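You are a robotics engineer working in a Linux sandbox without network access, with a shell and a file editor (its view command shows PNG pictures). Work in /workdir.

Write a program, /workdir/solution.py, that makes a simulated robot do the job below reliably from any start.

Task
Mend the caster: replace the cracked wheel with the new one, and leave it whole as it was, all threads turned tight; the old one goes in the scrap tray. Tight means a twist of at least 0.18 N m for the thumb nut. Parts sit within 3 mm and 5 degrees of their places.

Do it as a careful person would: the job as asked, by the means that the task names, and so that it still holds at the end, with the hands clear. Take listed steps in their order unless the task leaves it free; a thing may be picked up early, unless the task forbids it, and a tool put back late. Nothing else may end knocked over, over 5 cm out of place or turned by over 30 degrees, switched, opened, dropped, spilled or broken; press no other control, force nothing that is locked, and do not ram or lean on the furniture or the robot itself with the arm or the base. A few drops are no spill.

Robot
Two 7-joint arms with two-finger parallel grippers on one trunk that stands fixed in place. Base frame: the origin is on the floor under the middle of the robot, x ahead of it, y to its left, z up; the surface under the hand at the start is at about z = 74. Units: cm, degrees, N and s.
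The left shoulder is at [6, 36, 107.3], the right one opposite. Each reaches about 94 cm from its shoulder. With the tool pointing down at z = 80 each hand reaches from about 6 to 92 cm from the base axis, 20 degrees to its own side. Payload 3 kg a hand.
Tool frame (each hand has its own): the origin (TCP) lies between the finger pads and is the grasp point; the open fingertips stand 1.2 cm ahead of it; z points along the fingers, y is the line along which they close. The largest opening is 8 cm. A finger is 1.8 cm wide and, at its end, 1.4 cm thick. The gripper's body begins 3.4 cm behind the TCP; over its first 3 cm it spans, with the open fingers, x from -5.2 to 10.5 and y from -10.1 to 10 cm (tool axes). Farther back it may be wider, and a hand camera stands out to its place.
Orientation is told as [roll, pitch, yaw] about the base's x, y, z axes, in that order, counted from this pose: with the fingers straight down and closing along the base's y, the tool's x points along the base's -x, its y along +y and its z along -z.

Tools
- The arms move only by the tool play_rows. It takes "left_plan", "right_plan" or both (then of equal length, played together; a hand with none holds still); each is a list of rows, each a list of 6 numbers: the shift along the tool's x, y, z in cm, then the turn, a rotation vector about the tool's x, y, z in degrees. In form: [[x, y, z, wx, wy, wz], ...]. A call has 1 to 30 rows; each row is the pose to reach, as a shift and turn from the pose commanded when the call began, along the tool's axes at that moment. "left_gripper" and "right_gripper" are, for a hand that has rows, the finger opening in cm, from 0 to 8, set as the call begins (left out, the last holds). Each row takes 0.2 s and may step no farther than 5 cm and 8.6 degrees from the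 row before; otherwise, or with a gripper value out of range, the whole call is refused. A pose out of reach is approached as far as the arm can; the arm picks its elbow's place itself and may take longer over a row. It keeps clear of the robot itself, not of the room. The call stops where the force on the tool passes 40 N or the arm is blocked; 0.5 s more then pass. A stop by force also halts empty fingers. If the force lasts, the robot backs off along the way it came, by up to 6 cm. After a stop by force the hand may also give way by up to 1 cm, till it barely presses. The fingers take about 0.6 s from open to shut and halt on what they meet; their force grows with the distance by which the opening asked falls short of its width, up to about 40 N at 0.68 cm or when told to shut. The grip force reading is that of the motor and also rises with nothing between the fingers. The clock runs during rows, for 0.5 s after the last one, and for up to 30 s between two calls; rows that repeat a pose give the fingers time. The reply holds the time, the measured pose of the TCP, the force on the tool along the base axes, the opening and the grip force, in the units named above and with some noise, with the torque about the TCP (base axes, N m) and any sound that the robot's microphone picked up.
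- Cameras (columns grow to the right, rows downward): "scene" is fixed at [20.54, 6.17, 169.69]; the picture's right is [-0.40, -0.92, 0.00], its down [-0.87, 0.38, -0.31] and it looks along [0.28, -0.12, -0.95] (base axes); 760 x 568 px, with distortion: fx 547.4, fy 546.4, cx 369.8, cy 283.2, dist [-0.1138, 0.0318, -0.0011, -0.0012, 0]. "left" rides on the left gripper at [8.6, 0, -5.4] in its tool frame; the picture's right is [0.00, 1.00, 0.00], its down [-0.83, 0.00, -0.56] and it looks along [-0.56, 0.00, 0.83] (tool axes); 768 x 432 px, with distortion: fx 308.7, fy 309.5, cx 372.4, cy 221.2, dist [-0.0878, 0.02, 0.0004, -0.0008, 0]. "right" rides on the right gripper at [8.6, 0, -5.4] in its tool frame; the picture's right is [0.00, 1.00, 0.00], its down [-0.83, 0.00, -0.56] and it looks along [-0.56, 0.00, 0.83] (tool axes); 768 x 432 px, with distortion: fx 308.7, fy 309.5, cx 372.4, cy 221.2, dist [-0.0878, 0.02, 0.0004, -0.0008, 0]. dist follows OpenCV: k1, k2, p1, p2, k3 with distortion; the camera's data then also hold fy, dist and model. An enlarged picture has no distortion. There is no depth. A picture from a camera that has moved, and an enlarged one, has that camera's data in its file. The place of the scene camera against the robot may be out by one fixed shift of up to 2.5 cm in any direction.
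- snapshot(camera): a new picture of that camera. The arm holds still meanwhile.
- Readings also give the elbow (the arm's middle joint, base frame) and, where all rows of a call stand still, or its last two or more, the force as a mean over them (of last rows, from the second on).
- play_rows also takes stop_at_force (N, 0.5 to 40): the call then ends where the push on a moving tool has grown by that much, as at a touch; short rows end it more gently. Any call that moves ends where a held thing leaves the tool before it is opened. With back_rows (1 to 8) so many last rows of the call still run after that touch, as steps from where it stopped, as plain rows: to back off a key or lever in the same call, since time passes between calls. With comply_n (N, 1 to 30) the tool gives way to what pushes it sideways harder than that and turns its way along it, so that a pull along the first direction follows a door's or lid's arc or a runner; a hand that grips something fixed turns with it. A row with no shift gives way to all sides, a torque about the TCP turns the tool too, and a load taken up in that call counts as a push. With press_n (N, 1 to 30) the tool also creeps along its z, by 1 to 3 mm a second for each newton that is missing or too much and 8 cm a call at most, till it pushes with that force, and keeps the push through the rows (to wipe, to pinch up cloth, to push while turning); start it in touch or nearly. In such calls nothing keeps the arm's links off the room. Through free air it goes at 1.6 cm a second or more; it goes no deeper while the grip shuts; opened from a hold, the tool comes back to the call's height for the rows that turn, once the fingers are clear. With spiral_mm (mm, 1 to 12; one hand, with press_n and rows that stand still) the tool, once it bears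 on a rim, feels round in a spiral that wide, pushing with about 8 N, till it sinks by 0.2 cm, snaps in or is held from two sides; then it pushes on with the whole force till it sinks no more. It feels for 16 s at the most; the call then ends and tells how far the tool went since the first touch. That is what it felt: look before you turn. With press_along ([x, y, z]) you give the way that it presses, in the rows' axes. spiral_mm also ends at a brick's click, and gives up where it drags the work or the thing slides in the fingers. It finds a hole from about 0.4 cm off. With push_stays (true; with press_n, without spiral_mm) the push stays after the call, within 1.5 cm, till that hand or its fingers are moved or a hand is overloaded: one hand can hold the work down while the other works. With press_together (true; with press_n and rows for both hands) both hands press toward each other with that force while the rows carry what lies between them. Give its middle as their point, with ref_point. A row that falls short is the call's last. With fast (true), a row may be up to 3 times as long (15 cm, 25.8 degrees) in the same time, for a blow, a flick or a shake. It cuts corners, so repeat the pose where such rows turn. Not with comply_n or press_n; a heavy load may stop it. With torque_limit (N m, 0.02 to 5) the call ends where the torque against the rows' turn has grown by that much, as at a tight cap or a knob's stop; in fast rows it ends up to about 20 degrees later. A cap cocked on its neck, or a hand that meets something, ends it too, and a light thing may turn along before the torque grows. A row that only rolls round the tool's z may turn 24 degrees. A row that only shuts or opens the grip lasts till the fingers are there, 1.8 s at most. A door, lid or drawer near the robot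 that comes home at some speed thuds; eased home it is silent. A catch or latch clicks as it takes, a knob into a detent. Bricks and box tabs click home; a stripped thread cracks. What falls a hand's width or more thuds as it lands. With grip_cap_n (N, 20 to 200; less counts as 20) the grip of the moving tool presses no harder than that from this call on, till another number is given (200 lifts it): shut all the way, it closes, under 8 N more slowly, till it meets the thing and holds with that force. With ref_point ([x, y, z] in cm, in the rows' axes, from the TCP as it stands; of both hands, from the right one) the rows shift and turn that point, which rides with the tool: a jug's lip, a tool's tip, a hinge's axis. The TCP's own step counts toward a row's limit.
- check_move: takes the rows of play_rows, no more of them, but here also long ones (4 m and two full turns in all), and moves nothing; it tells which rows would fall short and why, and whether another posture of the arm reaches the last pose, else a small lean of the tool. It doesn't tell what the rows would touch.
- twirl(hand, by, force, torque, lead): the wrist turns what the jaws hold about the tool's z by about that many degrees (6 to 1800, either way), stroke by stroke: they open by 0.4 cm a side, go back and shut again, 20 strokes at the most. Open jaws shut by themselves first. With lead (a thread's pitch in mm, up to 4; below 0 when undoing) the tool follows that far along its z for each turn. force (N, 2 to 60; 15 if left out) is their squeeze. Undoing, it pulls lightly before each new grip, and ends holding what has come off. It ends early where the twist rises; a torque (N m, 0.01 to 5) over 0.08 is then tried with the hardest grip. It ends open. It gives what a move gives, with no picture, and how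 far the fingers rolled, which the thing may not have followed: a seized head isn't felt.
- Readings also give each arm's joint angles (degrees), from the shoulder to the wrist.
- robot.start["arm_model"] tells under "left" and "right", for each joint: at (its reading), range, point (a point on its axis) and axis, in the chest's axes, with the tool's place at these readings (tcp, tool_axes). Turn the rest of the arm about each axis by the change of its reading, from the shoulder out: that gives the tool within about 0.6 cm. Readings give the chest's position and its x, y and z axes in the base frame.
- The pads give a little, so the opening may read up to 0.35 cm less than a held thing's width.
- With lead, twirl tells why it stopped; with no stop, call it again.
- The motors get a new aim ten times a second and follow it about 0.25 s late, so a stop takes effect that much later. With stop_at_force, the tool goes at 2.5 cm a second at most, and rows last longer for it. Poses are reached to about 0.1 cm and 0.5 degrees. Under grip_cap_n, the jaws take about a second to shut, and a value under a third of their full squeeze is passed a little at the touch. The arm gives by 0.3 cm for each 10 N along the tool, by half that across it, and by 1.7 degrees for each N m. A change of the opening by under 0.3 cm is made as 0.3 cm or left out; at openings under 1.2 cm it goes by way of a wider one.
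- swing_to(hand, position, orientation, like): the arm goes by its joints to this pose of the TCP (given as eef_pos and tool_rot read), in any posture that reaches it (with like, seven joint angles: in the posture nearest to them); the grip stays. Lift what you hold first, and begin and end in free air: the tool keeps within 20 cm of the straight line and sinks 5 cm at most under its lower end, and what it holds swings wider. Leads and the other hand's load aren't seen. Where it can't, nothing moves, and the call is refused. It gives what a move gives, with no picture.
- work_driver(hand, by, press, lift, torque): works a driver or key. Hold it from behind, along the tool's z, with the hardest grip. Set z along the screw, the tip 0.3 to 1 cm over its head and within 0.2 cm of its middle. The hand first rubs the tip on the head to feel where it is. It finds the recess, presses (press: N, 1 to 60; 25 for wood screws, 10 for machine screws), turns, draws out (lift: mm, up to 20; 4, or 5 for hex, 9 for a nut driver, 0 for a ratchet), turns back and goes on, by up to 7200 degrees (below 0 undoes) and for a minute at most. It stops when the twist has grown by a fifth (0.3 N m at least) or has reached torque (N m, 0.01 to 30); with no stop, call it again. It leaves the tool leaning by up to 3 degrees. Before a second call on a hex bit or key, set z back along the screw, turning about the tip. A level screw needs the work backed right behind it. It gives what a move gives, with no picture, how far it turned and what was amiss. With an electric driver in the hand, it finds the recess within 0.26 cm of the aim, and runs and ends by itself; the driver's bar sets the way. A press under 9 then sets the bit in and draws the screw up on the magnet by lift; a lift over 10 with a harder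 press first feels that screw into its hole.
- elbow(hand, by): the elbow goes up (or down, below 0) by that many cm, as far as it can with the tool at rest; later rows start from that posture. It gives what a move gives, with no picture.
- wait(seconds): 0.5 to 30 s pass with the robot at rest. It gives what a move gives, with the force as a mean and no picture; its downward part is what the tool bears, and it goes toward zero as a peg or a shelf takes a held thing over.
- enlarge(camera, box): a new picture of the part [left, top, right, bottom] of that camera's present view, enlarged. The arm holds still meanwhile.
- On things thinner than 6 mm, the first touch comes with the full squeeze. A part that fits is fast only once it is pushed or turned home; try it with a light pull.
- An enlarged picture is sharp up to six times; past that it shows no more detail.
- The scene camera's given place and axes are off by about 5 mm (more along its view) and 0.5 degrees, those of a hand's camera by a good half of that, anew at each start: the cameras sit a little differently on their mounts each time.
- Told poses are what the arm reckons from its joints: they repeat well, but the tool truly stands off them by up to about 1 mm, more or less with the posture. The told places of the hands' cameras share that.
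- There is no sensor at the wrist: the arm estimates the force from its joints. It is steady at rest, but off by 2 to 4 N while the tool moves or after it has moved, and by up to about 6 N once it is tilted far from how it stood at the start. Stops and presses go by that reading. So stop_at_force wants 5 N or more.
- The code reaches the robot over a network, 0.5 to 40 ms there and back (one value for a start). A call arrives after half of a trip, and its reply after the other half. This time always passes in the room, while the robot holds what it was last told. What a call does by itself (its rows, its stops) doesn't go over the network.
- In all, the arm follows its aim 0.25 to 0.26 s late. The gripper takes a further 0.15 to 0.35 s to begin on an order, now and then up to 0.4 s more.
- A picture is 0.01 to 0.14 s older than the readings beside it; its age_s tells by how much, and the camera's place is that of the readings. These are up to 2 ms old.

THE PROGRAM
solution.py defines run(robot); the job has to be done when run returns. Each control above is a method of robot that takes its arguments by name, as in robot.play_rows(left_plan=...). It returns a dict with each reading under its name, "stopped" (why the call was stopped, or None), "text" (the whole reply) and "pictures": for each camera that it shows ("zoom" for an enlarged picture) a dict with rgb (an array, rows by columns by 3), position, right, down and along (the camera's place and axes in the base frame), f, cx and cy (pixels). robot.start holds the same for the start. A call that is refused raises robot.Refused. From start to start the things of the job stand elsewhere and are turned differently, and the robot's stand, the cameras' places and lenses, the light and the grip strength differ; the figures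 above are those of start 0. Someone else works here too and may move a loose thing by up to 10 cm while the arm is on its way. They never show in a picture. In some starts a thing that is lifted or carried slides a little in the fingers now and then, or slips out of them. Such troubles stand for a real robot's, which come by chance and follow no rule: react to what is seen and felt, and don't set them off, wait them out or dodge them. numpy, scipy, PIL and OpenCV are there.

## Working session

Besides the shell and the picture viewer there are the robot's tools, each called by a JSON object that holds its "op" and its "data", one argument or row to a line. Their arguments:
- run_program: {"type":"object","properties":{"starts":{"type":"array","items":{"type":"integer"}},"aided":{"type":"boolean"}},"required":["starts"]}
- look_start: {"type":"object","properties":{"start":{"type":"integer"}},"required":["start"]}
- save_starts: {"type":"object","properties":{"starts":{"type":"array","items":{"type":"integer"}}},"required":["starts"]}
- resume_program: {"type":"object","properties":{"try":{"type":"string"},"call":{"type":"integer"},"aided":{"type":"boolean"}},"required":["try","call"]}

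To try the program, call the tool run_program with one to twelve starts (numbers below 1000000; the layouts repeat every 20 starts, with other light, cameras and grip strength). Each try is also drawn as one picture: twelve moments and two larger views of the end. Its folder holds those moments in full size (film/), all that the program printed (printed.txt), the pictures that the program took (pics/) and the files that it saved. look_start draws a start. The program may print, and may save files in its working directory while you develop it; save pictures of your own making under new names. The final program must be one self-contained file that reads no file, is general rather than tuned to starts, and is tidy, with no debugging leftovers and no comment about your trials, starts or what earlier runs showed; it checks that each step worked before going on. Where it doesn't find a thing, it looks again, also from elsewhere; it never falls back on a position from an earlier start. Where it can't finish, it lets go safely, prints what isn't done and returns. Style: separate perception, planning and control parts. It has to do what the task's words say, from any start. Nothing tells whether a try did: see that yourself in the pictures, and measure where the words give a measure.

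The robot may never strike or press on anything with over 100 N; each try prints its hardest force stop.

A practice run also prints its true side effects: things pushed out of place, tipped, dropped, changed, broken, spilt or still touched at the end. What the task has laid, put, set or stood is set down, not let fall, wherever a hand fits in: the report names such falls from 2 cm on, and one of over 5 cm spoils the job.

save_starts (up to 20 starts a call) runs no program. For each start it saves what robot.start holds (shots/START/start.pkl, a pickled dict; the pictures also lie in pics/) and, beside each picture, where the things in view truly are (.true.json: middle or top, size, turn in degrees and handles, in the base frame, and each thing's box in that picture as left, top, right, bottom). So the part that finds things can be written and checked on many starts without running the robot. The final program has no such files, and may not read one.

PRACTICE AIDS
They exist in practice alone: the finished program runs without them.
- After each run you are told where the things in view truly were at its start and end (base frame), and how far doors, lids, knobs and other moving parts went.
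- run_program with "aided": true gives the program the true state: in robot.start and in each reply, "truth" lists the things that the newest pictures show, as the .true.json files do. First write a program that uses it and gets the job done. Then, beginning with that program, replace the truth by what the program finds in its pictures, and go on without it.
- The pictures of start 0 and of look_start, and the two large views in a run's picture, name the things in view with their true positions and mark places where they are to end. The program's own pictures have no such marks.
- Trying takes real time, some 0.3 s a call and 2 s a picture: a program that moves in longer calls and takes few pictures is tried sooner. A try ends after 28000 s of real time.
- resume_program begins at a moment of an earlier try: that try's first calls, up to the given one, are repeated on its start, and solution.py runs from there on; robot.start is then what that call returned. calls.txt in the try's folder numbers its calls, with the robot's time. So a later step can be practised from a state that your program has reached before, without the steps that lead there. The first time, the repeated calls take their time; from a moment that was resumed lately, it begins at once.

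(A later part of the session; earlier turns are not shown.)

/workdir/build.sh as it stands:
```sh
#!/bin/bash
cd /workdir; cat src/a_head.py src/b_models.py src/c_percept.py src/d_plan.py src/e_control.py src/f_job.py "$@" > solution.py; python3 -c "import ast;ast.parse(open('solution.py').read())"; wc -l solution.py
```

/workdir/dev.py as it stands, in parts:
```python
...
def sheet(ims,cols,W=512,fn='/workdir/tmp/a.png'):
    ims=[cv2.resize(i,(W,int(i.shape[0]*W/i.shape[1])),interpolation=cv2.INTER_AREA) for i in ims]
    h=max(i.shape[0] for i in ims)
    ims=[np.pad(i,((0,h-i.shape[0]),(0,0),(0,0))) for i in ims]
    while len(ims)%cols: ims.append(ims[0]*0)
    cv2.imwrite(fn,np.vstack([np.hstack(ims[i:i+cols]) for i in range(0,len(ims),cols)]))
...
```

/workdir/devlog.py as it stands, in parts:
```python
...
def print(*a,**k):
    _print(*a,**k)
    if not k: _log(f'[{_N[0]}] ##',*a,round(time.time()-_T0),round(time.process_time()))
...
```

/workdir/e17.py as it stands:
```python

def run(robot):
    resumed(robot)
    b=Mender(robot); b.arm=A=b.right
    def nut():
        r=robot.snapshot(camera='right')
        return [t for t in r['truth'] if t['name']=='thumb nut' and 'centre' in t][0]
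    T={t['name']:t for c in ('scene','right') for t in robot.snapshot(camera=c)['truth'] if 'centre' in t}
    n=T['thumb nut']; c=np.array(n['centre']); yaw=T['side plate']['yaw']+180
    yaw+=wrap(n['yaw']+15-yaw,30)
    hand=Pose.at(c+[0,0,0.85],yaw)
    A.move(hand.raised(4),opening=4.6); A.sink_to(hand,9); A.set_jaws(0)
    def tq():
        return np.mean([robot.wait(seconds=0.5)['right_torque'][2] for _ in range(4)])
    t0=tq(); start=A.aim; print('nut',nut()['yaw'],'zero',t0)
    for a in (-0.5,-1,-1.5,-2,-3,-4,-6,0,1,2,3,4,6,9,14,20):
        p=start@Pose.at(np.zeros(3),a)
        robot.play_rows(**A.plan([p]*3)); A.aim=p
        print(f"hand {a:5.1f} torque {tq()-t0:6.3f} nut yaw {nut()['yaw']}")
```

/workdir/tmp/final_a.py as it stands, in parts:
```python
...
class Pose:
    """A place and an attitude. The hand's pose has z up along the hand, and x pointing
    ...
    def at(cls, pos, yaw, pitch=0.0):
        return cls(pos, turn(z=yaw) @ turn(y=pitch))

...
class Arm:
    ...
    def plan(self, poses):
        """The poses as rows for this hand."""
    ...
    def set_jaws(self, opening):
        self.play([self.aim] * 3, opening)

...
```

```bash
cd /workdir; cat e8.py e9.py | cut -c1-260; for r in 012_start1 013_start1 014_start1; do echo == $r; cut -c1-420 runs/$r/printed.txt | head -40; done
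```

```text
np.set_printoptions(suppress=True,linewidth=220,precision=2)
def short(t): return ' | '.join(l for l in t.split('\n') if not l.startswith(('left_','chest','right_elbow','right joints','right_grip_f','right_joint','time_s')))
def truth(b,*names):
    r=b.arm.robot.snapshot(camera='right')
    for t in r['truth']:
        if t['name'] in names and 'centre' in t: print('   T',t['name'],t['centre'],t['yaw'],t['tilt'])
OFF=np.array([0,0])
def run(robot):
    if 'right' not in robot.start.get('pictures',{}): robot.start['pictures']={c:robot.snapshot(camera=c)['pictures'][c] for c in ('left','right')}
    b=Bench(robot); b.arm=A=b.right; A.mount=np.array([0.389,0.343,-0.326,0.328,0.077,0.103])
    b.board=Board(Pose([50,-8,75.1]),np.zeros(3)); b.survey=None
    v=next(b.overviews()); b.board=find_board(v); b.board.pose=b.board.pose.raised(0.2); print(b.update(v),b.caster.pos,b.caster.yaw,b.tray.pos)
    b.fitted=[]
    b.places={NUT:Pose([45,-25,75.1]),PLATE:Pose.at([43.1,-32.9,75.1],-124)@Pose(-PLATE.middle),NEW_WHEEL:Pose([63.7,-11.2,75.1])}
    for part in (NEW_WHEEL,PLATE,NUT):
        pose=b.locate(part); print(part.name,pose.pos,pose.yaw)
        hand,opening=plan_grips('right',part,pose,b.obstacles(part))[0]; print('grip',hand.pos,hand.yaw,hand.lean,opening)
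        b.travel(hand,opening); print(A.feel_to(hand,9,0.3)); A.set_jaws(0); print(short(A.reply['text']))
        b.held,b.in_hand=part,A.pose.inverse()@pose; b.places.pop(part)
        b.see_caster(); print('caster',b.caster.pos,b.caster.yaw); b.see_held(); h=b.in_hand; print('in hand',h.pos,h.yaw,h.lean)
        seat=b.seat(part).raised(0.6*(part is NUT))
        if part is not PLATE: seat=seat@Pose.at([0,0,0],180+h.yaw)
        hand=seat@h.inverse(); hand.pos[:2]+=OFF; b.travel(hand); print('over',A.pose.pos-hand.pos)
        print(A.sink_to(hand.raised(-0.3),8)); print(short(A.reply['text'])); print('short of seat',A.pose.pos-hand.pos)
        if A.pose.pos[2]-hand.pos[2]>0.2:
            A.feel_round(8); print('SPIRAL',short(A.reply['text'])); print('short of seat',A.pose.pos-hand.pos)
        p=b.see_held(); print('seen',p.pos-seat.pos,p.tilt); truth(b,part.name,'caster vise')
        if part is NUT: break
        A.set_jaws(part.width+1.5); b.held=None; p=b.see_in_caster(part); print('in caster',p.pos-seat.pos,p.yaw-seat.yaw); truth(b,part.name)
    b.held=None
    for k in range(5):
        stop=A.twirl(1800,force=30,torque=0.3); print(short(A.reply['text'])); truth(b,'thumb nut','caster vise')
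        if stop: break
    p=b.see_in_caster(NUT); print('in caster',p.pos-b.seat(NUT).pos)
def run(robot):
    resumed(robot)
    b=Bench(robot); b.arm=A=b.right; A.mount=np.array([0.389,0.343,-0.326,0.328,0.077,0.103])
    b.board=Board(Pose([50,-8,75.1]),np.array([4.45,.13,-.07])); b.caster=Pose.at([45.2,-5.6,75.1],-124); b.tray=Pose([40,16,75.1])
    p=b.see_in_caster(NUT); hand,o=plan_grips('right',NUT,p,b.obstacles(NUT))[0]
    b.travel(hand,o); A.feel_to(hand,9); 
    A.play([A.aim]*4); print('open',A.reading('torque'))
    A.set_jaws(0); A.play([A.aim]*4); print('shut',A.reading('torque'),A.pose.yaw)
    for k in range(26):
        g=A.aim@Pose.at([0,0,0],-(1 if k<8 else 2)); A.play([g]*4)
        print(k,round(g.yaw,1),round(A.pose.yaw,1),A.reading('torque')[2],A.opening,[t[2] for t in truth(b,'thumb nut','caster vise')] if k%2 else '', A.reply['stopped'], 'heard' in A.reply['text'])
== 012_start1
True [45.28 -5.54 75.1 ] -123.84507414194215 [40.37 16.12 75.1 ]
new wheel [ 63.66 -11.19  75.17] 0.0
grip [ 63.66 -11.19  76.57] -5.000000000000008 [0. 0.] 6.5
True
right_eef_pos: [63.74, -11.27, 76.57] | right_tool_rot: [-0.1, -0.1, -5.0] | right_force: [-0.5, 1.1, 2.6] | right_mean force: [-0.44, 1.21, 2.7] | right_torque: [-0.02, -0.11, -0.16] | right_gripper_width: 4.44 | right_grip_force: 29.7 | right joints allow a turn about the tool's z of: [130.0, -220.0]
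caster [45.41 -5.59 75.1 ] -123.71788912268461
in hand [-0.09 -0.01 -1.38] 5.00073757733129 [-0.09  0.22]
over [ 0.04 -0.1   4.75]
False
right_eef_pos: [45.51, -5.55, 82.85] | right_tool_rot: [0.1, -0.3, 56.3] | right_force: [-2.6, -0.5, 2.1] | right_torque: [0.15, -0.49, -0.06] | right_gripper_width: 4.4 | right_grip_force: 29.6 | right joints allow a turn about the tool's z of: [180.0, -180.0] | stopped in row 3 (right hand): the force on the tool changed by as much as was asked; the commanded pose now lies on the row's line, as far along as the too
short of seat [ 0.05 -0.03  1.97]
seen [ 0.06 -0.03  1.99] 0.07144815702841452
   T caster vise [50.3, -1.6, 79.0] -124.0 0
   T new wheel [45.4, -5.6, 82.2] -158.0 0
Traceback (most recent call last):
  File "solution.py", line 994, in run
    A.set_jaws(part.width+1.5); b.held=None; p=b.see_in_caster(part); print('in caster',p.pos-seat.pos,p.yaw-seat.yaw); truth(b,part.name)
                                               ~~~~~~~~~~~~~~~^^^^^^
  File "solution.py", line 915, in see_in_caster
    self.fitted = [other for other in self.fitted if other is not part] + [part] * there
                                                                          ~~~~~~~^~~~~~~
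TypeError: can't multiply sequence by non-int of type 'numpy.bool'
== 013_start1
True [45.28 -5.54 75.1 ] -123.84722110788162 [40.37 16.12 75.1 ]
new wheel [ 63.67 -11.18  75.17] 0.0
grip [ 63.67 -11.18  76.57] -5.000000000000008 [0. 0.] 6.5
True
right_eef_pos: [63.78, -11.27, 76.6] | right_tool_rot: [0.0, -0.1, -4.9] | right_force: [-0.6, 1.2, 1.6] | right_mean force: [-0.68, 1.29, 2.06] | right_torque: [-0.06, -0.13, -0.03] | right_gripper_width: 4.44
caster [45.43 -5.56 75.1 ] -123.75132480606179
in hand [-0.11 -0.02 -1.41] 4.899623948975916 [0.18 0.24]
over [-0.   -0.12  4.78]
False
right_eef_pos: [45.52, -5.53, 82.93] | right_tool_rot: [-0.5, -0.3, 56.2] | right_force: [-0.7, -0.9, 3.9] | right_torque: [0.24, -0.29, -0.06] | right_gripper_width: 4.44 | stopped in row 17 (right hand): the force on the tool changed by as much as was asked; the commanded pose now lies on the row's line, as far along as the tool got
short of seat [ 0.05 -0.07  2.02]
SPIRAL right_eef_pos: [45.47, -5.54, 80.98] | right_tool_rot: [-0.1, 0.0, 56.2] | right_force: [-0.7, 1.0, 3.0] | right_mean force: [-1.33, -0.02, 6.07] | right_torque: [-0.03, -0.22, -0.08] | right_gripper_width: 4.44 | the right tool went since the first touch: [-0.02, -0.03, -1.87] | stopped in row 5 (right hand): it sank and bears again, or is held from two sides; the commanded pose is now the measured one
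short of seat [-0.   -0.08  0.07]
seen [-0.   -0.1   0.07] 0.2638525408621301
   T caster vise [50.3, -1.6, 79.0] -124.0 0
   T new wheel [45.4, -5.6, 80.3] -158.0 0
in caster [-0.02 -0.08  0.06] -184.89962394897591
   T new wheel [45.4, -5.6, 80.2] -158.0 0
side plate [ 42.29 -34.08  75.13] -123.48256572331691
grip [ 43.11 -32.83  76.53] 56.51743427668309 [0. 0.] 4.779999999999999
True
right_eef_pos: [43.1, -32.83, 76.54] | right_tool_rot: [-0.1, 0.0, 56.6] | right_force: [1.1, 0.2, 2.7] | right_mean force: [0.84, 0.16, 2.69] | right_torque: [-0.02, 0.05, -0.14] | right_gripper_width: 2.74
caster [45.4  -5.62 75.1 ] -123.67909581476265
in hand [-1.47 -0.02 -1.7 ] 179.79545250935374 [ 0.01 -1.34]
over [ 0.   -0.    2.81]
False
right_eef_pos: [46.2, -4.42, 83.23] | right_tool_rot: [0.0, -1.2, 56.3] | right_force: [0.8, -1.5, 3.1] | right_torque: [0.03, -0.15, 0.0] | right_gripper_width: 2.74 | stopped in row 18 (right hand): the force on the tool changed by as much as was asked; the commanded pose now lies on the row's line, as far along as the tool got
short of seat [ 0.02 -0.   -0.01]
seen [ 0.03 -0.02 -0.02] 0.5053779171510665
   T caster vise [50.3, -1.6, 79.0] -124.0 0
   T side plate [46.2, -4.4, 81.8] -124.0 0
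in caster [-0.04 -0.07  0.13] -0.02335491653020938
   T side plate [46.2, -4.4, 81.8] -124.0 0
thumb nut [ 44.99 -24.95  75.09] -3.4757723589025367
grip [ 44.99 -24.95  76.54] 71.52422764109747 [0. 0.] 4.6
True
right_eef_pos: [45.05, -24.91, 76.53] | right_tool_rot: [-0.2, 0.0, 71.7] | right_force: [1.2, 1.3, 2.9] | right_mean force: [0.96, 1.05, 3.47] | right_torque: [-0.12, 0.06, -0.16] | right_gripper_width: 2.63
caster [45.4 -5.6 75.1] -123.98920541684414
in hand [-0.1  -0.03 -1.34] -75.00223999200286 [-0.24  0.04]
over [-0.06  0.04  1.3 ]
== 014_start1
open [-0.14, -0.33, -0.01]
shut [-0.13, -0.23, -0.01] 55.5999127334931
0 54.4 54.7 0.08 2.59  None False
1 53.4 53.6 0.07 2.59 [10.0, -124.0] None False
2 52.4 52.6 0.04 2.55  None False
3 51.4 51.6 -0.04 2.55 [10.0, -124.0] None False
4 50.4 50.3 -0.04 2.55  None False
5 49.4 49.7 -0.11 2.55 [10.0, -124.0] None False
6 48.4 48.6 0.02 2.52  None False
7 47.4 47.8 0.14 2.52 [10.0, -124.0] None False
8 45.4 46.0 0.32 2.52  None False
9 43.4 44.1 0.55 2.52 [10.0, -124.0] None False
10 41.4 42.3 0.4 2.52  None False
11 39.4 40.2 0.41 2.55 [9.0, -124.0] None False
12 37.4 38.2 0.39 2.55  None False
13 35.4 35.9 0.38 2.59 [8.0, -125.0] None False
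14 33.4 34.3 0.45 2.59  None False
15 31.4 32.0 0.46 2.63 [7.0, -125.0] None False
16 29.4 30.1 0.44 2.63  None False
17 27.4 28.1 0.37 2.63 [7.0, -125.0] None False
18 25.4 26.2 0.4 2.63  None False
19 23.4 24.2 0.33 2.63 [7.0, -125.0] None False
20 21.4 21.9 0.19 2.63  None False
21 19.4 20.1 0.11 2.63 [7.0, -125.0] None False
22 17.4 17.8 0.15 2.63  None False
23 15.4 15.9 0.2 2.59 [7.0, -125.0] None False
24 13.4 14.0 0.18 2.59  None False
25 11.4 11.9 0.09 2.55 [7.0, -125.0] None False
```

```bash
cd /workdir; python3 - <<'EOF'
s=open('e17.py').read()
i=s.index("    def tq():")
s=s[:i]+'''    def tq():
        return np.mean([robot.play_rows(**A.plan([A.aim]))['right_torque'][2] for _ in range(4)])
    start=A.aim; print('nut',nut()['yaw'],'shut',tq())
    for a in range(-2,-27,-2):
        p=start@Pose.at(np.zeros(3),a)
        r=robot.play_rows(**A.plan([p]*2)); A.aim=p
        print(f"hand {a:5.1f} torque {r['right_torque'][2]:6.2f} then {tq():6.2f} nut yaw {nut()['yaw']}")
    A.set_jaws(4.6); print('open',np.mean([tq() for _ in range(3)]))
'''
open('e17.py','w').write(s)
EOF
./build.sh devlib.py e17.py
```

```text
1625 solution.py
```

{"op": "resume_program", "data": {
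  "try": "043_start169",
  "call": 224,
  "aided": true
}}

```text
start 169: the program ran to its end; ended at 809 s after 104 calls; force stops 0; side effects: none; picture: runs/045_start169/film.png
truly, at the start (base frame, cm): caster vise middle [49.2, -12.2, 79.0], turned -87.0 degrees; new wheel middle [65.4, -22.7, 75.8], turned -17.0 degrees; side plate middle [47.5, -16.8, 81.8], turned -87.0 degrees; thumb nut middle [47.6, -18.3, 83.0], turned -87.0 degrees; cracked wheel middle [47.6, -18.3, 80.2], turned -87.0 degrees; scrap tray top [46.6, 13.4, 75.3], turned -90.0 degrees; scrap tray middle [46.6, 13.4, 76.0], turned -90.0 degrees; caster work board middle [55.4, -11.7, 74.4], turned -90.0 degrees
truly, at the end (base frame, cm): caster vise middle [48.9, -12.4, 79.0], turned -89.0 degrees; new wheel middle [47.2, -18.5, 80.2], turned 39.0 degrees; side plate middle [47.2, -16.9, 81.8], turned -89.0 degrees; thumb nut middle [47.2, -18.5, 83.0], turned -107.0 degrees; cracked wheel middle [46.3, 13.1, 76.2], turned -59.0 degrees; scrap tray top [46.6, 13.4, 75.3], turned -90.0 degrees; caster work board middle [55.4, -11.7, 74.4], turned -90.0 degrees; scrap tray middle [46.6, 13.4, 76.0], turned -90.0 degrees; caster leaflet middle [87.6, -13.4, 87.3], turned -87.0 degrees
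nut -100.0 shut 0.16499999999999998
hand  -2.0 torque   0.34 then   0.32 nut yaw -100.0
hand  -4.0 torque   0.41 then   0.36 nut yaw -100.0
hand  -6.0 torque   0.30 then   0.25 nut yaw -100.0
hand  -8.0 torque   0.15 then   0.12 nut yaw -101.0
hand -10.0 torque   0.21 then   0.17 nut yaw -101.0
hand -12.0 torque   0.14 then   0.15 nut yaw -100.0
hand -14.0 torque   0.34 then   0.31 nut yaw -100.0
hand -16.0 torque   0.57 then   0.45 nut yaw -101.0
hand -18.0 torque   0.55 then   0.44 nut yaw -101.0
hand -20.0 torque   0.43 then   0.16 nut yaw -103.0
hand -22.0 torque   0.33 then   0.16 nut yaw -104.0
hand -24.0 torque   0.43 then   0.22 nut yaw -106.0
hand -26.0 torque   0.52 then   0.27 nut yaw -107.0
open 0.08666666666666667
```

{"op": "resume_program", "data": {
  "try": "043_start178",
  "call": 237,
  "aided": true
}}

```text
start 178: the program ran to its end; ended at 853 s after 105 calls; force stops 0; side effects: none; picture: runs/046_start178/film.png
truly, at the start (base frame, cm): caster vise middle [52.9, -6.8, 79.0], turned -36.0 degrees; new wheel middle [66.2, -30.2, 75.8], turned 137.0 degrees; side plate middle [55.4, -11.0, 81.8], turned -36.0 degrees; thumb nut middle [56.6, -11.9, 83.0], turned -36.0 degrees; cracked wheel middle [56.6, -11.9, 80.2], turned -36.0 degrees; scrap tray top [45.6, 15.6, 75.3], turned -89.0 degrees; scrap tray middle [45.6, 15.6, 76.0], turned -89.0 degrees; caster work board middle [55.2, -9.1, 74.4], turned -89.0 degrees
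truly, at the end (base frame, cm): caster vise middle [52.9, -6.9, 79.0], turned -37.0 degrees; new wheel middle [56.6, -12.1, 80.2], turned -114.0 degrees; side plate middle [55.4, -11.1, 81.8], turned -36.0 degrees; thumb nut middle [56.6, -12.0, 83.0], turned 35.0 degrees; cracked wheel middle [45.8, 15.6, 76.2], turned -58.0 degrees; scrap tray top [45.6, 15.6, 75.3], turned -89.0 degrees; caster work board middle [55.2, -9.1, 74.4], turned -89.0 degrees; scrap tray middle [45.6, 15.6, 76.0], turned -89.0 degrees; caster leaflet middle [90.2, -0.8, 87.3], turned -86.0 degrees
nut 39.0 shut 0.39999999999999997
hand  -2.0 torque   0.70 then   0.50 nut yaw 38.0
hand  -4.0 torque   0.76 then   0.53 nut yaw 38.0
hand  -6.0 torque   0.66 then   0.51 nut yaw 37.0
hand  -8.0 torque   0.61 then   0.50 nut yaw 37.0
hand -10.0 torque   0.69 then   0.54 nut yaw 36.0
hand -12.0 torque   0.66 then   0.49 nut yaw 36.0
hand -14.0 torque   0.53 then   0.43 nut yaw 36.0
hand -16.0 torque   0.42 then   0.36 nut yaw 35.0
hand -18.0 torque   0.46 then   0.34 nut yaw 35.0
hand -20.0 torque   0.53 then   0.42 nut yaw 35.0
hand -22.0 torque   0.48 then   0.40 nut yaw 35.0
hand -24.0 torque   0.30 then   0.26 nut yaw 35.0
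hand -26.0 torque   0.22 then   0.25 nut yaw 35.0
open 0.19000000000000003
```

{"op": "resume_program", "data": {
  "try": "043_start160",
  "call": 255,
  "aided": true
}}

```text
start 160: the program ran to its end; ended at 872 s after 104 calls; force stops 0; side effects: none; picture: runs/047_start160/film.png
truly, at the start (base frame, cm): caster vise middle [55.2, -2.9, 79.0], turned -95.0 degrees; new wheel middle [58.5, -32.6, 75.8], turned 32.0 degrees; side plate middle [52.9, -7.3, 81.8], turned -95.0 degrees; thumb nut middle [52.8, -8.8, 83.0], turned -95.0 degrees; cracked wheel middle [52.8, -8.8, 80.2], turned -95.0 degrees; scrap tray top [46.6, 17.8, 75.3], turned -89.0 degrees; caster leaflet middle [88.5, -0.2, 87.3], turned -96.0 degrees; scrap tray middle [46.6, 17.8, 76.0], turned -89.0 degrees; caster work board middle [55.9, -7.1, 74.4], turned -89.0 degrees
truly, at the end (base frame, cm): caster vise middle [55.0, -3.1, 79.0], turned -96.0 degrees; new wheel middle [52.4, -8.9, 80.2], turned 70.0 degrees; side plate middle [52.6, -7.4, 81.8], turned -98.0 degrees; thumb nut middle [52.4, -8.9, 83.0], turned 57.0 degrees; cracked wheel middle [46.7, 17.7, 76.2], turned -79.0 degrees; scrap tray top [46.6, 17.8, 75.3], turned -89.0 degrees; caster work board middle [55.9, -7.1, 74.4], turned -89.0 degrees; scrap tray middle [46.6, 17.8, 76.0], turned -89.0 degrees; caster leaflet middle [88.5, -0.2, 87.3], turned -96.0 degrees
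nut 61.0 shut -0.09
hand  -2.0 torque  -0.01 then  -0.06 nut yaw 61.0
hand  -4.0 torque  -0.08 then  -0.21 nut yaw 61.0
hand  -6.0 torque  -0.14 then  -0.29 nut yaw 61.0
hand  -8.0 torque  -0.07 then  -0.14 nut yaw 61.0
hand -10.0 torque  -0.30 then  -0.30 nut yaw 61.0
hand -12.0 torque  -0.25 then  -0.32 nut yaw 62.0
hand -14.0 torque  -0.13 then  -0.27 nut yaw 62.0
hand -16.0 torque  -0.05 then  -0.12 nut yaw 61.0
hand -18.0 torque   0.09 then   0.08 nut yaw 60.0
hand -20.0 torque   0.28 then   0.03 nut yaw 59.0
hand -22.0 torque   0.29 then   0.15 nut yaw 58.0
hand -24.0 torque   0.27 then   0.13 nut yaw 58.0
hand -26.0 torque   0.18 then   0.04 nut yaw 57.0
open -0.14583333333333334
```

```bash
cd /workdir; ./build.sh; md5sum solution.py tmp/final_a.py runs/043_start160/solution.py
```

```text
1598 solution.py
e973dd94ee55d308a0383db36e725c89  solution.py
e973dd94ee55d308a0383db36e725c89  tmp/final_a.py
e973dd94ee55d308a0383db36e725c89  runs/043_start160/solution.py
```

{"op": "run_program", "data": {
  "starts": [181,184,188,190,192,193,195,197],
  "aided": false
}}

```text
start 181: the program ran to its end; ended at 711 s after 225 calls; force stops 0; side effects: none; picture: runs/048_start181/film.png
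truly, at the start (base frame, cm): caster vise middle [50.4, -1.6, 79.0], turned -123.0 degrees; new wheel middle [63.2, -21.0, 75.8], turned 139.0 degrees; side plate middle [46.3, -4.3, 81.8], turned -123.0 degrees; thumb nut middle [45.5, -5.6, 83.0], turned -123.0 degrees; cracked wheel middle [45.5, -5.6, 80.2], turned -123.0 degrees; scrap tray top [40.4, 16.3, 75.3], turned -89.0 degrees; scrap tray middle [40.4, 16.3, 76.0], turned -89.0 degrees; caster leaflet middle [83.6, 3.6, 87.3], turned -95.0 degrees; caster work board middle [50.0, -8.5, 74.4], turned -89.0 degrees
truly, at the end (base frame, cm): caster vise middle [50.2, -1.7, 79.0], turned -124.0 degrees; new wheel middle [45.2, -5.6, 80.2], turned -180.0 degrees; side plate middle [46.1, -4.4, 81.8], turned -124.0 degrees; thumb nut middle [45.3, -5.6, 83.0], turned 73.0 degrees; cracked wheel middle [40.5, 16.1, 76.2], turned -104.0 degrees; scrap tray top [40.4, 16.3, 75.3], turned -89.0 degrees; caster work board middle [50.0, -8.5, 74.4], turned -89.0 degrees
Done: find the caster, the tray and the new wheel.
Done: take off the thumb nut.
Done: take off the side plate.
Done: put the cracked wheel in the tray.
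Done: fit the new wheel.
Done: fit the side plate.
Done: fit and tighten the thumb nut.

start 184: the program ran to its end; ended at 771 s after 251 calls; force stops 0; side effects: none; picture: runs/048_start184/film.png
truly, at the start (base frame, cm): caster vise middle [58.7, -12.5, 79.0], turned -100.0 degrees; new wheel middle [72.5, -13.3, 75.8], turned -9.0 degrees; side plate middle [56.0, -16.7, 81.8], turned -100.0 degrees; thumb nut middle [55.8, -18.1, 83.0], turned -100.0 degrees; cracked wheel middle [55.8, -18.1, 80.2], turned -100.0 degrees; scrap tray top [50.6, 12.8, 75.3], turned -90.0 degrees; scrap tray middle [50.6, 12.8, 76.0], turned -90.0 degrees; caster work board middle [59.8, -12.1, 74.4], turned -90.0 degrees
truly, at the end (base frame, cm): caster vise middle [58.7, -12.6, 79.0], turned -101.0 degrees; new wheel middle [55.7, -18.2, 80.2], turned 44.0 degrees; side plate middle [55.9, -16.7, 81.8], turned -101.0 degrees; thumb nut middle [55.7, -18.2, 83.0], turned -118.0 degrees; cracked wheel middle [50.5, 12.6, 76.2], turned -73.0 degrees; scrap tray top [50.6, 12.8, 75.3], turned -90.0 degrees; caster work board middle [59.8, -12.1, 74.4], turned -90.0 degrees
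Done: find the caster, the tray and the new wheel.
Done: take off the thumb nut.
Done: take off the side plate.
Done: put the cracked wheel in the tray.
Done: fit the new wheel.
Done: fit the side plate.
Trying again: the jaws missed the thumb nut.
Done: fit and tighten the thumb nut.

start 188: the program ran to its end; ended at 694 s after 212 calls; force stops 0; side effects: none; picture: runs/048_start188/film.png
truly, at the start (base frame, cm): caster vise middle [65.9, -18.3, 79.0], turned -91.0 degrees; new wheel middle [74.3, -31.2, 75.8], turned -146.0 degrees; side plate middle [63.9, -22.8, 81.8], turned -91.0 degrees; thumb nut middle [63.9, -24.3, 83.0], turned -91.0 degrees; cracked wheel middle [63.9, -24.3, 80.2], turned -91.0 degrees; scrap tray top [65.0, 4.1, 75.3], turned -53.0 degrees; scrap tray middle [65.0, 4.1, 76.0], turned -53.0 degrees; caster work board middle [65.3, -10.1, 74.4], turned -89.0 degrees
truly, at the end (base frame, cm): caster vise middle [65.7, -18.4, 79.0], turned -92.0 degrees; new wheel middle [63.6, -24.4, 80.2], turned -93.0 degrees; side plate middle [63.7, -23.0, 81.8], turned -93.0 degrees; thumb nut middle [63.6, -24.4, 83.0], turned -136.0 degrees; cracked wheel middle [65.0, 3.9, 76.2], turned -76.0 degrees; scrap tray top [65.0, 4.1, 75.3], turned -53.0 degrees; caster work board middle [65.3, -10.1, 74.4], turned -89.0 degrees
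Done: find the caster, the tray and the new wheel.
Done: take off the thumb nut.
Done: take off the side plate.
Done: put the cracked wheel in the tray.
Done: fit the new wheel.
Done: fit the side plate.
Done: fit and tighten the thumb nut.

start 190: the program ran to its end; ended at 731 s after 219 calls; force stops 0; side effects: none; picture: runs/048_start190/film.png
truly, at the start (base frame, cm): caster vise middle [59.4, -6.8, 79.0], turned -68.0 degrees; new wheel middle [60.7, -33.3, 75.8], turned 107.0 degrees; side plate middle [59.3, -11.7, 81.8], turned -68.0 degrees; thumb nut middle [59.9, -13.1, 83.0], turned -68.0 degrees; cracked wheel middle [59.9, -13.1, 80.2], turned -68.0 degrees; scrap tray top [51.1, 19.8, 75.3], turned -89.0 degrees; scrap tray middle [51.1, 19.8, 76.0], turned -89.0 degrees; caster work board middle [60.4, -5.1, 74.4], turned -89.0 degrees
truly, at the end (base frame, cm): caster vise middle [59.4, -6.9, 79.0], turned -69.0 degrees; new wheel middle [59.9, -13.2, 80.2], turned 174.0 degrees; side plate middle [59.4, -11.8, 81.8], turned -68.0 degrees; thumb nut middle [59.9, -13.2, 83.0], turned -85.0 degrees; cracked wheel middle [51.2, 19.6, 76.2], turned -60.0 degrees; scrap tray top [51.1, 19.8, 75.3], turned -89.0 degrees
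Done: find the caster, the tray and the new wheel.
Done: take off the thumb nut.
Done: take off the side plate.
Done: put the cracked wheel in the tray.
Done: fit the new wheel.
Done: fit the side plate.
Done: fit and tighten the thumb nut.

start 192: the program ran to its end; ended at 707 s after 216 calls; force stops 0; side effects: none; picture: runs/048_start192/film.png
truly, at the start (base frame, cm): caster vise middle [55.6, 5.8, 79.0], turned -66.0 degrees; new wheel middle [66.8, -14.5, 75.8], turned -10.0 degrees; side plate middle [55.7, 0.9, 81.8], turned -66.0 degrees; thumb nut middle [56.3, -0.5, 83.0], turned -66.0 degrees; cracked wheel middle [56.3, -0.4, 80.2], turned -66.0 degrees; scrap tray top [46.8, 28.0, 75.3], turned -90.0 degrees; scrap tray middle [46.8, 28.0, 76.0], turned -90.0 degrees; caster work board middle [56.0, 3.0, 74.4], turned -90.0 degrees; caster leaflet middle [87.5, 15.8, 87.3], turned -93.0 degrees
truly, at the end (base frame, cm): caster vise middle [55.5, 5.5, 79.0], turned -68.0 degrees; new wheel middle [55.9, -0.9, 80.2], turned 66.0 degrees; side plate middle [55.3, 0.5, 81.8], turned -68.0 degrees; thumb nut middle [55.9, -0.9, 83.0], turned -83.0 degrees; cracked wheel middle [47.0, 27.7, 76.2], turned -52.0 degrees; scrap tray top [46.8, 27.9, 75.3], turned -90.0 degrees
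Done: find the caster, the tray and the new wheel.
Done: take off the thumb nut.
Done: take off the side plate.
Done: put the cracked wheel in the tray.
Done: fit the new wheel.
Done: fit the side plate.
Done: fit and tighten the thumb nut.

start 193: the program ran to its end; ended at 730 s after 232 calls; force stops 0; side effects: none; picture: runs/048_start193/film.png
truly, at the start (base frame, cm): caster vise middle [70.2, -9.2, 79.0], turned -96.0 degrees; new wheel middle [76.1, -28.7, 75.8], turned -89.0 degrees; side plate middle [67.8, -13.5, 81.8], turned -96.0 degrees; thumb nut middle [67.7, -15.0, 83.0], turned -96.0 degrees; cracked wheel middle [67.7, -15.0, 80.2], turned -96.0 degrees; scrap tray top [55.3, 21.9, 75.3], turned -88.0 degrees; scrap tray middle [55.3, 21.9, 76.0], turned -88.0 degrees; caster work board middle [65.0, -2.9, 74.4], turned -88.0 degrees
truly, at the end (base frame, cm): caster vise middle [70.2, -9.3, 79.0], turned -97.0 degrees; new wheel middle [67.5, -15.1, 80.2], turned -51.0 degrees; side plate middle [67.8, -13.6, 81.8], turned -97.0 degrees; thumb nut middle [67.5, -15.1, 83.0], turned -144.0 degrees; cracked wheel middle [55.3, 21.5, 76.2], turned -70.0 degrees; scrap tray top [55.3, 21.9, 75.3], turned -88.0 degrees
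Done: find the caster, the tray and the new wheel.
Done: take off the thumb nut.
Done: take off the side plate.
Done: put the cracked wheel in the tray.
Done: fit the new wheel.
Done: fit the side plate.
Done: fit and tighten the thumb nut.

start 195: the program ran to its end; ended at 888 s after 306 calls; force stops 0; side effects: none; picture: runs/048_start195/film.png
truly, at the start (base frame, cm): caster vise middle [66.8, -5.9, 79.0], turned -64.0 degrees; new wheel middle [61.6, -31.1, 75.8], turned -61.0 degrees; side plate middle [67.1, -10.8, 81.8], turned -64.0 degrees; thumb nut middle [67.8, -12.2, 83.0], turned -64.0 degrees; cracked wheel middle [67.8, -12.1, 80.2], turned -64.0 degrees; scrap tray top [56.7, 21.0, 75.3], turned -91.0 degrees; scrap tray middle [56.7, 21.0, 76.0], turned -91.0 degrees; caster work board middle [65.2, -4.1, 74.4], turned -91.0 degrees
truly, at the end (base frame, cm): caster vise middle [66.8, -6.0, 79.0], turned -64.0 degrees; new wheel middle [67.8, -12.2, 80.2], turned 1.0 degrees; side plate middle [67.2, -10.9, 81.8], turned -64.0 degrees; thumb nut middle [67.8, -12.2, 83.0], turned -109.0 degrees; cracked wheel middle [56.7, 21.0, 76.2], turned -61.0 degrees; scrap tray top [56.7, 21.0, 75.3], turned -91.0 degrees
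Done: find the caster, the tray and the new wheel.
Trying again: the right arm stopped: stopped in row 8 (right hand): the held thing left the tool; the commanded pose is now the measured one.
Done: take off the thumb nut.
Done: take off the side plate.
Done: put the cracked wheel in the tray.
Done: fit the new wheel.
Done: fit the side plate.
Trying again: the thumb nut did not come up with the hand.
Trying again: the right arm stopped: stopped in row 7 (right hand): the held thing left the tool; the commanded pose is now the measured one.
Done: fit and tighten the thumb nut.

start 197: the program ran to its end; ended at 788 s after 257 calls; force stops 0; side effects: none; picture: runs/048_start197/film.png
truly, at the start (base frame, cm): caster vise middle [44.6, 4.7, 79.0], turned -90.0 degrees; new wheel middle [49.5, -14.4, 75.8], turned 108.0 degrees; side plate middle [42.7, 0.2, 81.8], turned -90.0 degrees; thumb nut middle [42.7, -1.3, 83.0], turned -90.0 degrees; cracked wheel middle [42.7, -1.3, 80.2], turned -90.0 degrees; scrap tray top [36.2, 23.4, 75.3], turned -91.0 degrees; scrap tray middle [36.2, 23.4, 76.0], turned -91.0 degrees; caster work board middle [44.9, -1.7, 74.4], turned -91.0 degrees; caster leaflet middle [78.2, 11.3, 87.3], turned -101.0 degrees
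truly, at the end (base frame, cm): caster vise middle [44.6, 4.6, 79.0], turned -91.0 degrees; new wheel middle [42.6, -1.5, 80.2], turned 122.0 degrees; side plate middle [42.6, 0.0, 81.8], turned -91.0 degrees; thumb nut middle [42.6, -1.5, 83.0], turned -110.0 degrees; cracked wheel middle [36.3, 23.1, 76.2], turned -68.0 degrees; scrap tray top [36.2, 23.4, 75.3], turned -91.0 degrees
Done: find the caster, the tray and the new wheel.
Done: take off the thumb nut.
Done: take off the side plate.
Done: put the cracked wheel in the tray.
Done: fit the new wheel.
Done: fit the side plate.
Done: fit and tighten the thumb nut.
```

View /workdir/runs/048_start195/film.png

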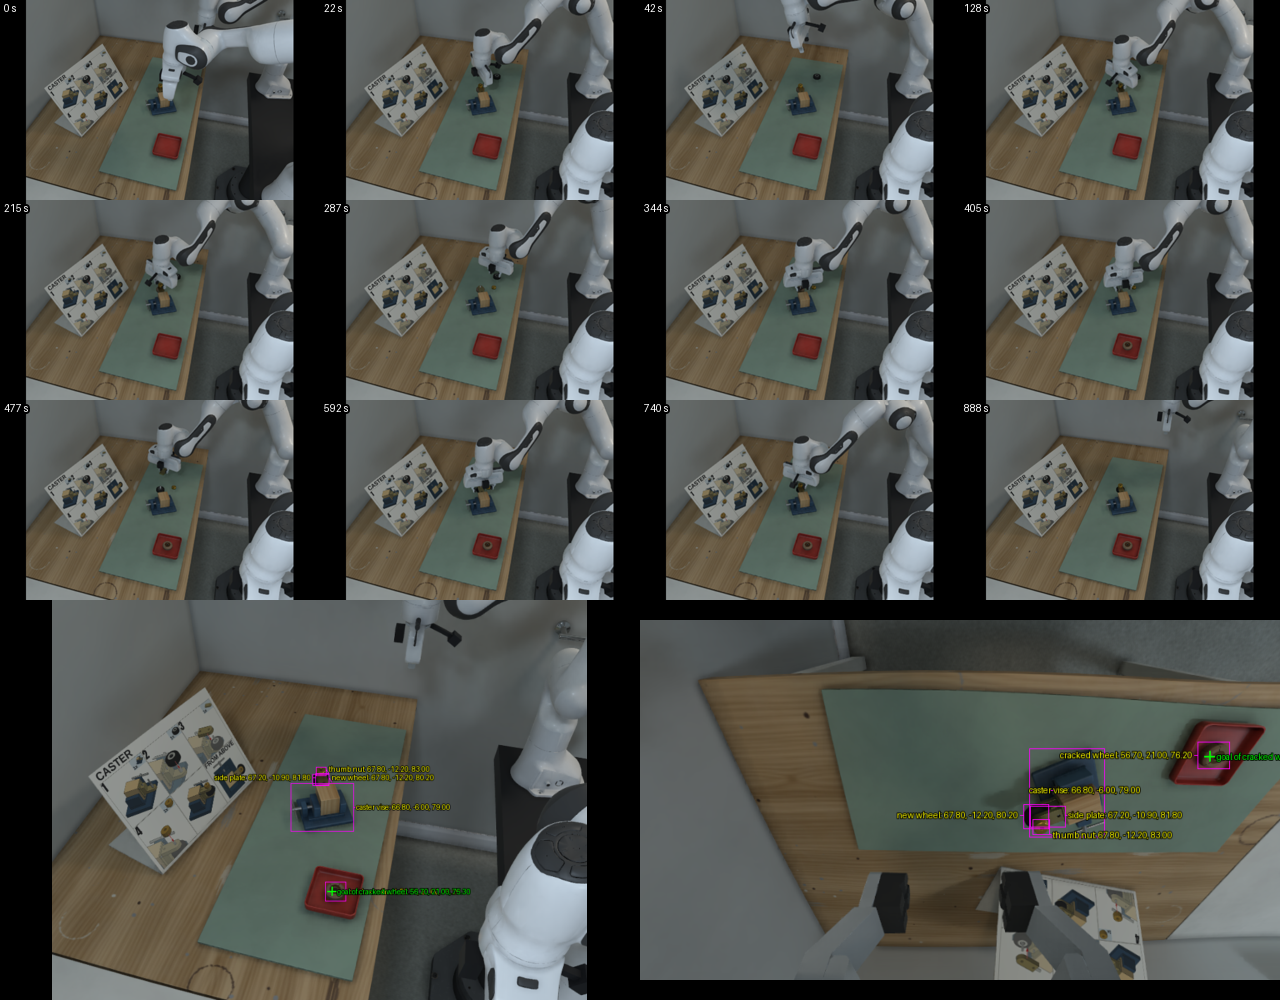

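```bash
cd /workdir; md5sum solution.py tmp/final_a.py; python3 - <<'EOF'
import glob,cv2,numpy as np
from dev import sheet
ims=[]
for d in sorted(glob.glob('runs/043_*')+glob.glob('runs/048_*')):
    im=cv2.imread(sorted(glob.glob(d+'/pics/*_zoom.png'))[-1])
    im=np.clip(255*(im/255.)**0.7,0,255).astype(np.uint8); cv2.putText(im,d[-3:],(8,50),0,1.6,(0,255,255),3); ims.append(im)
sheet(ims,5,300)
EOF
```

```text
e973dd94ee55d308a0383db36e725c89  solution.py
e973dd94ee55d308a0383db36e725c89  tmp/final_a.py
```

View /workdir/tmp/a.png

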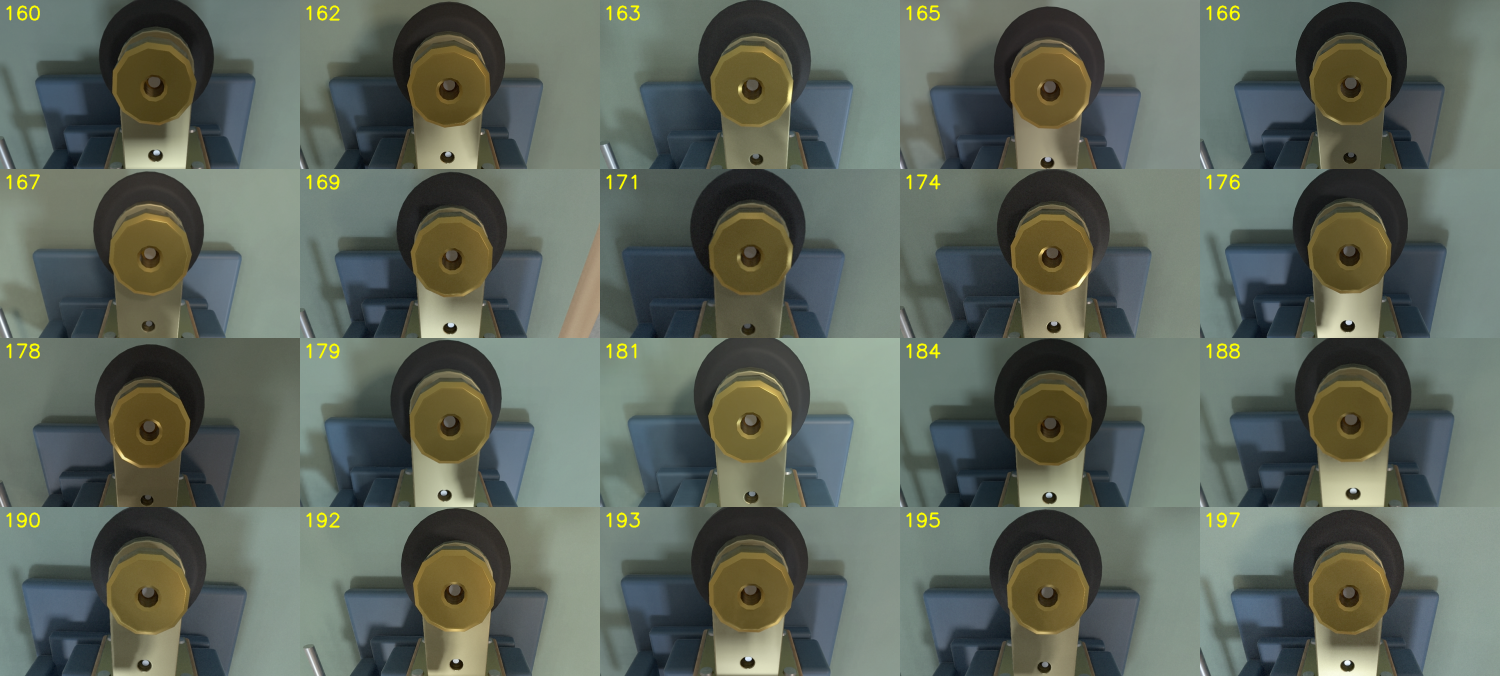

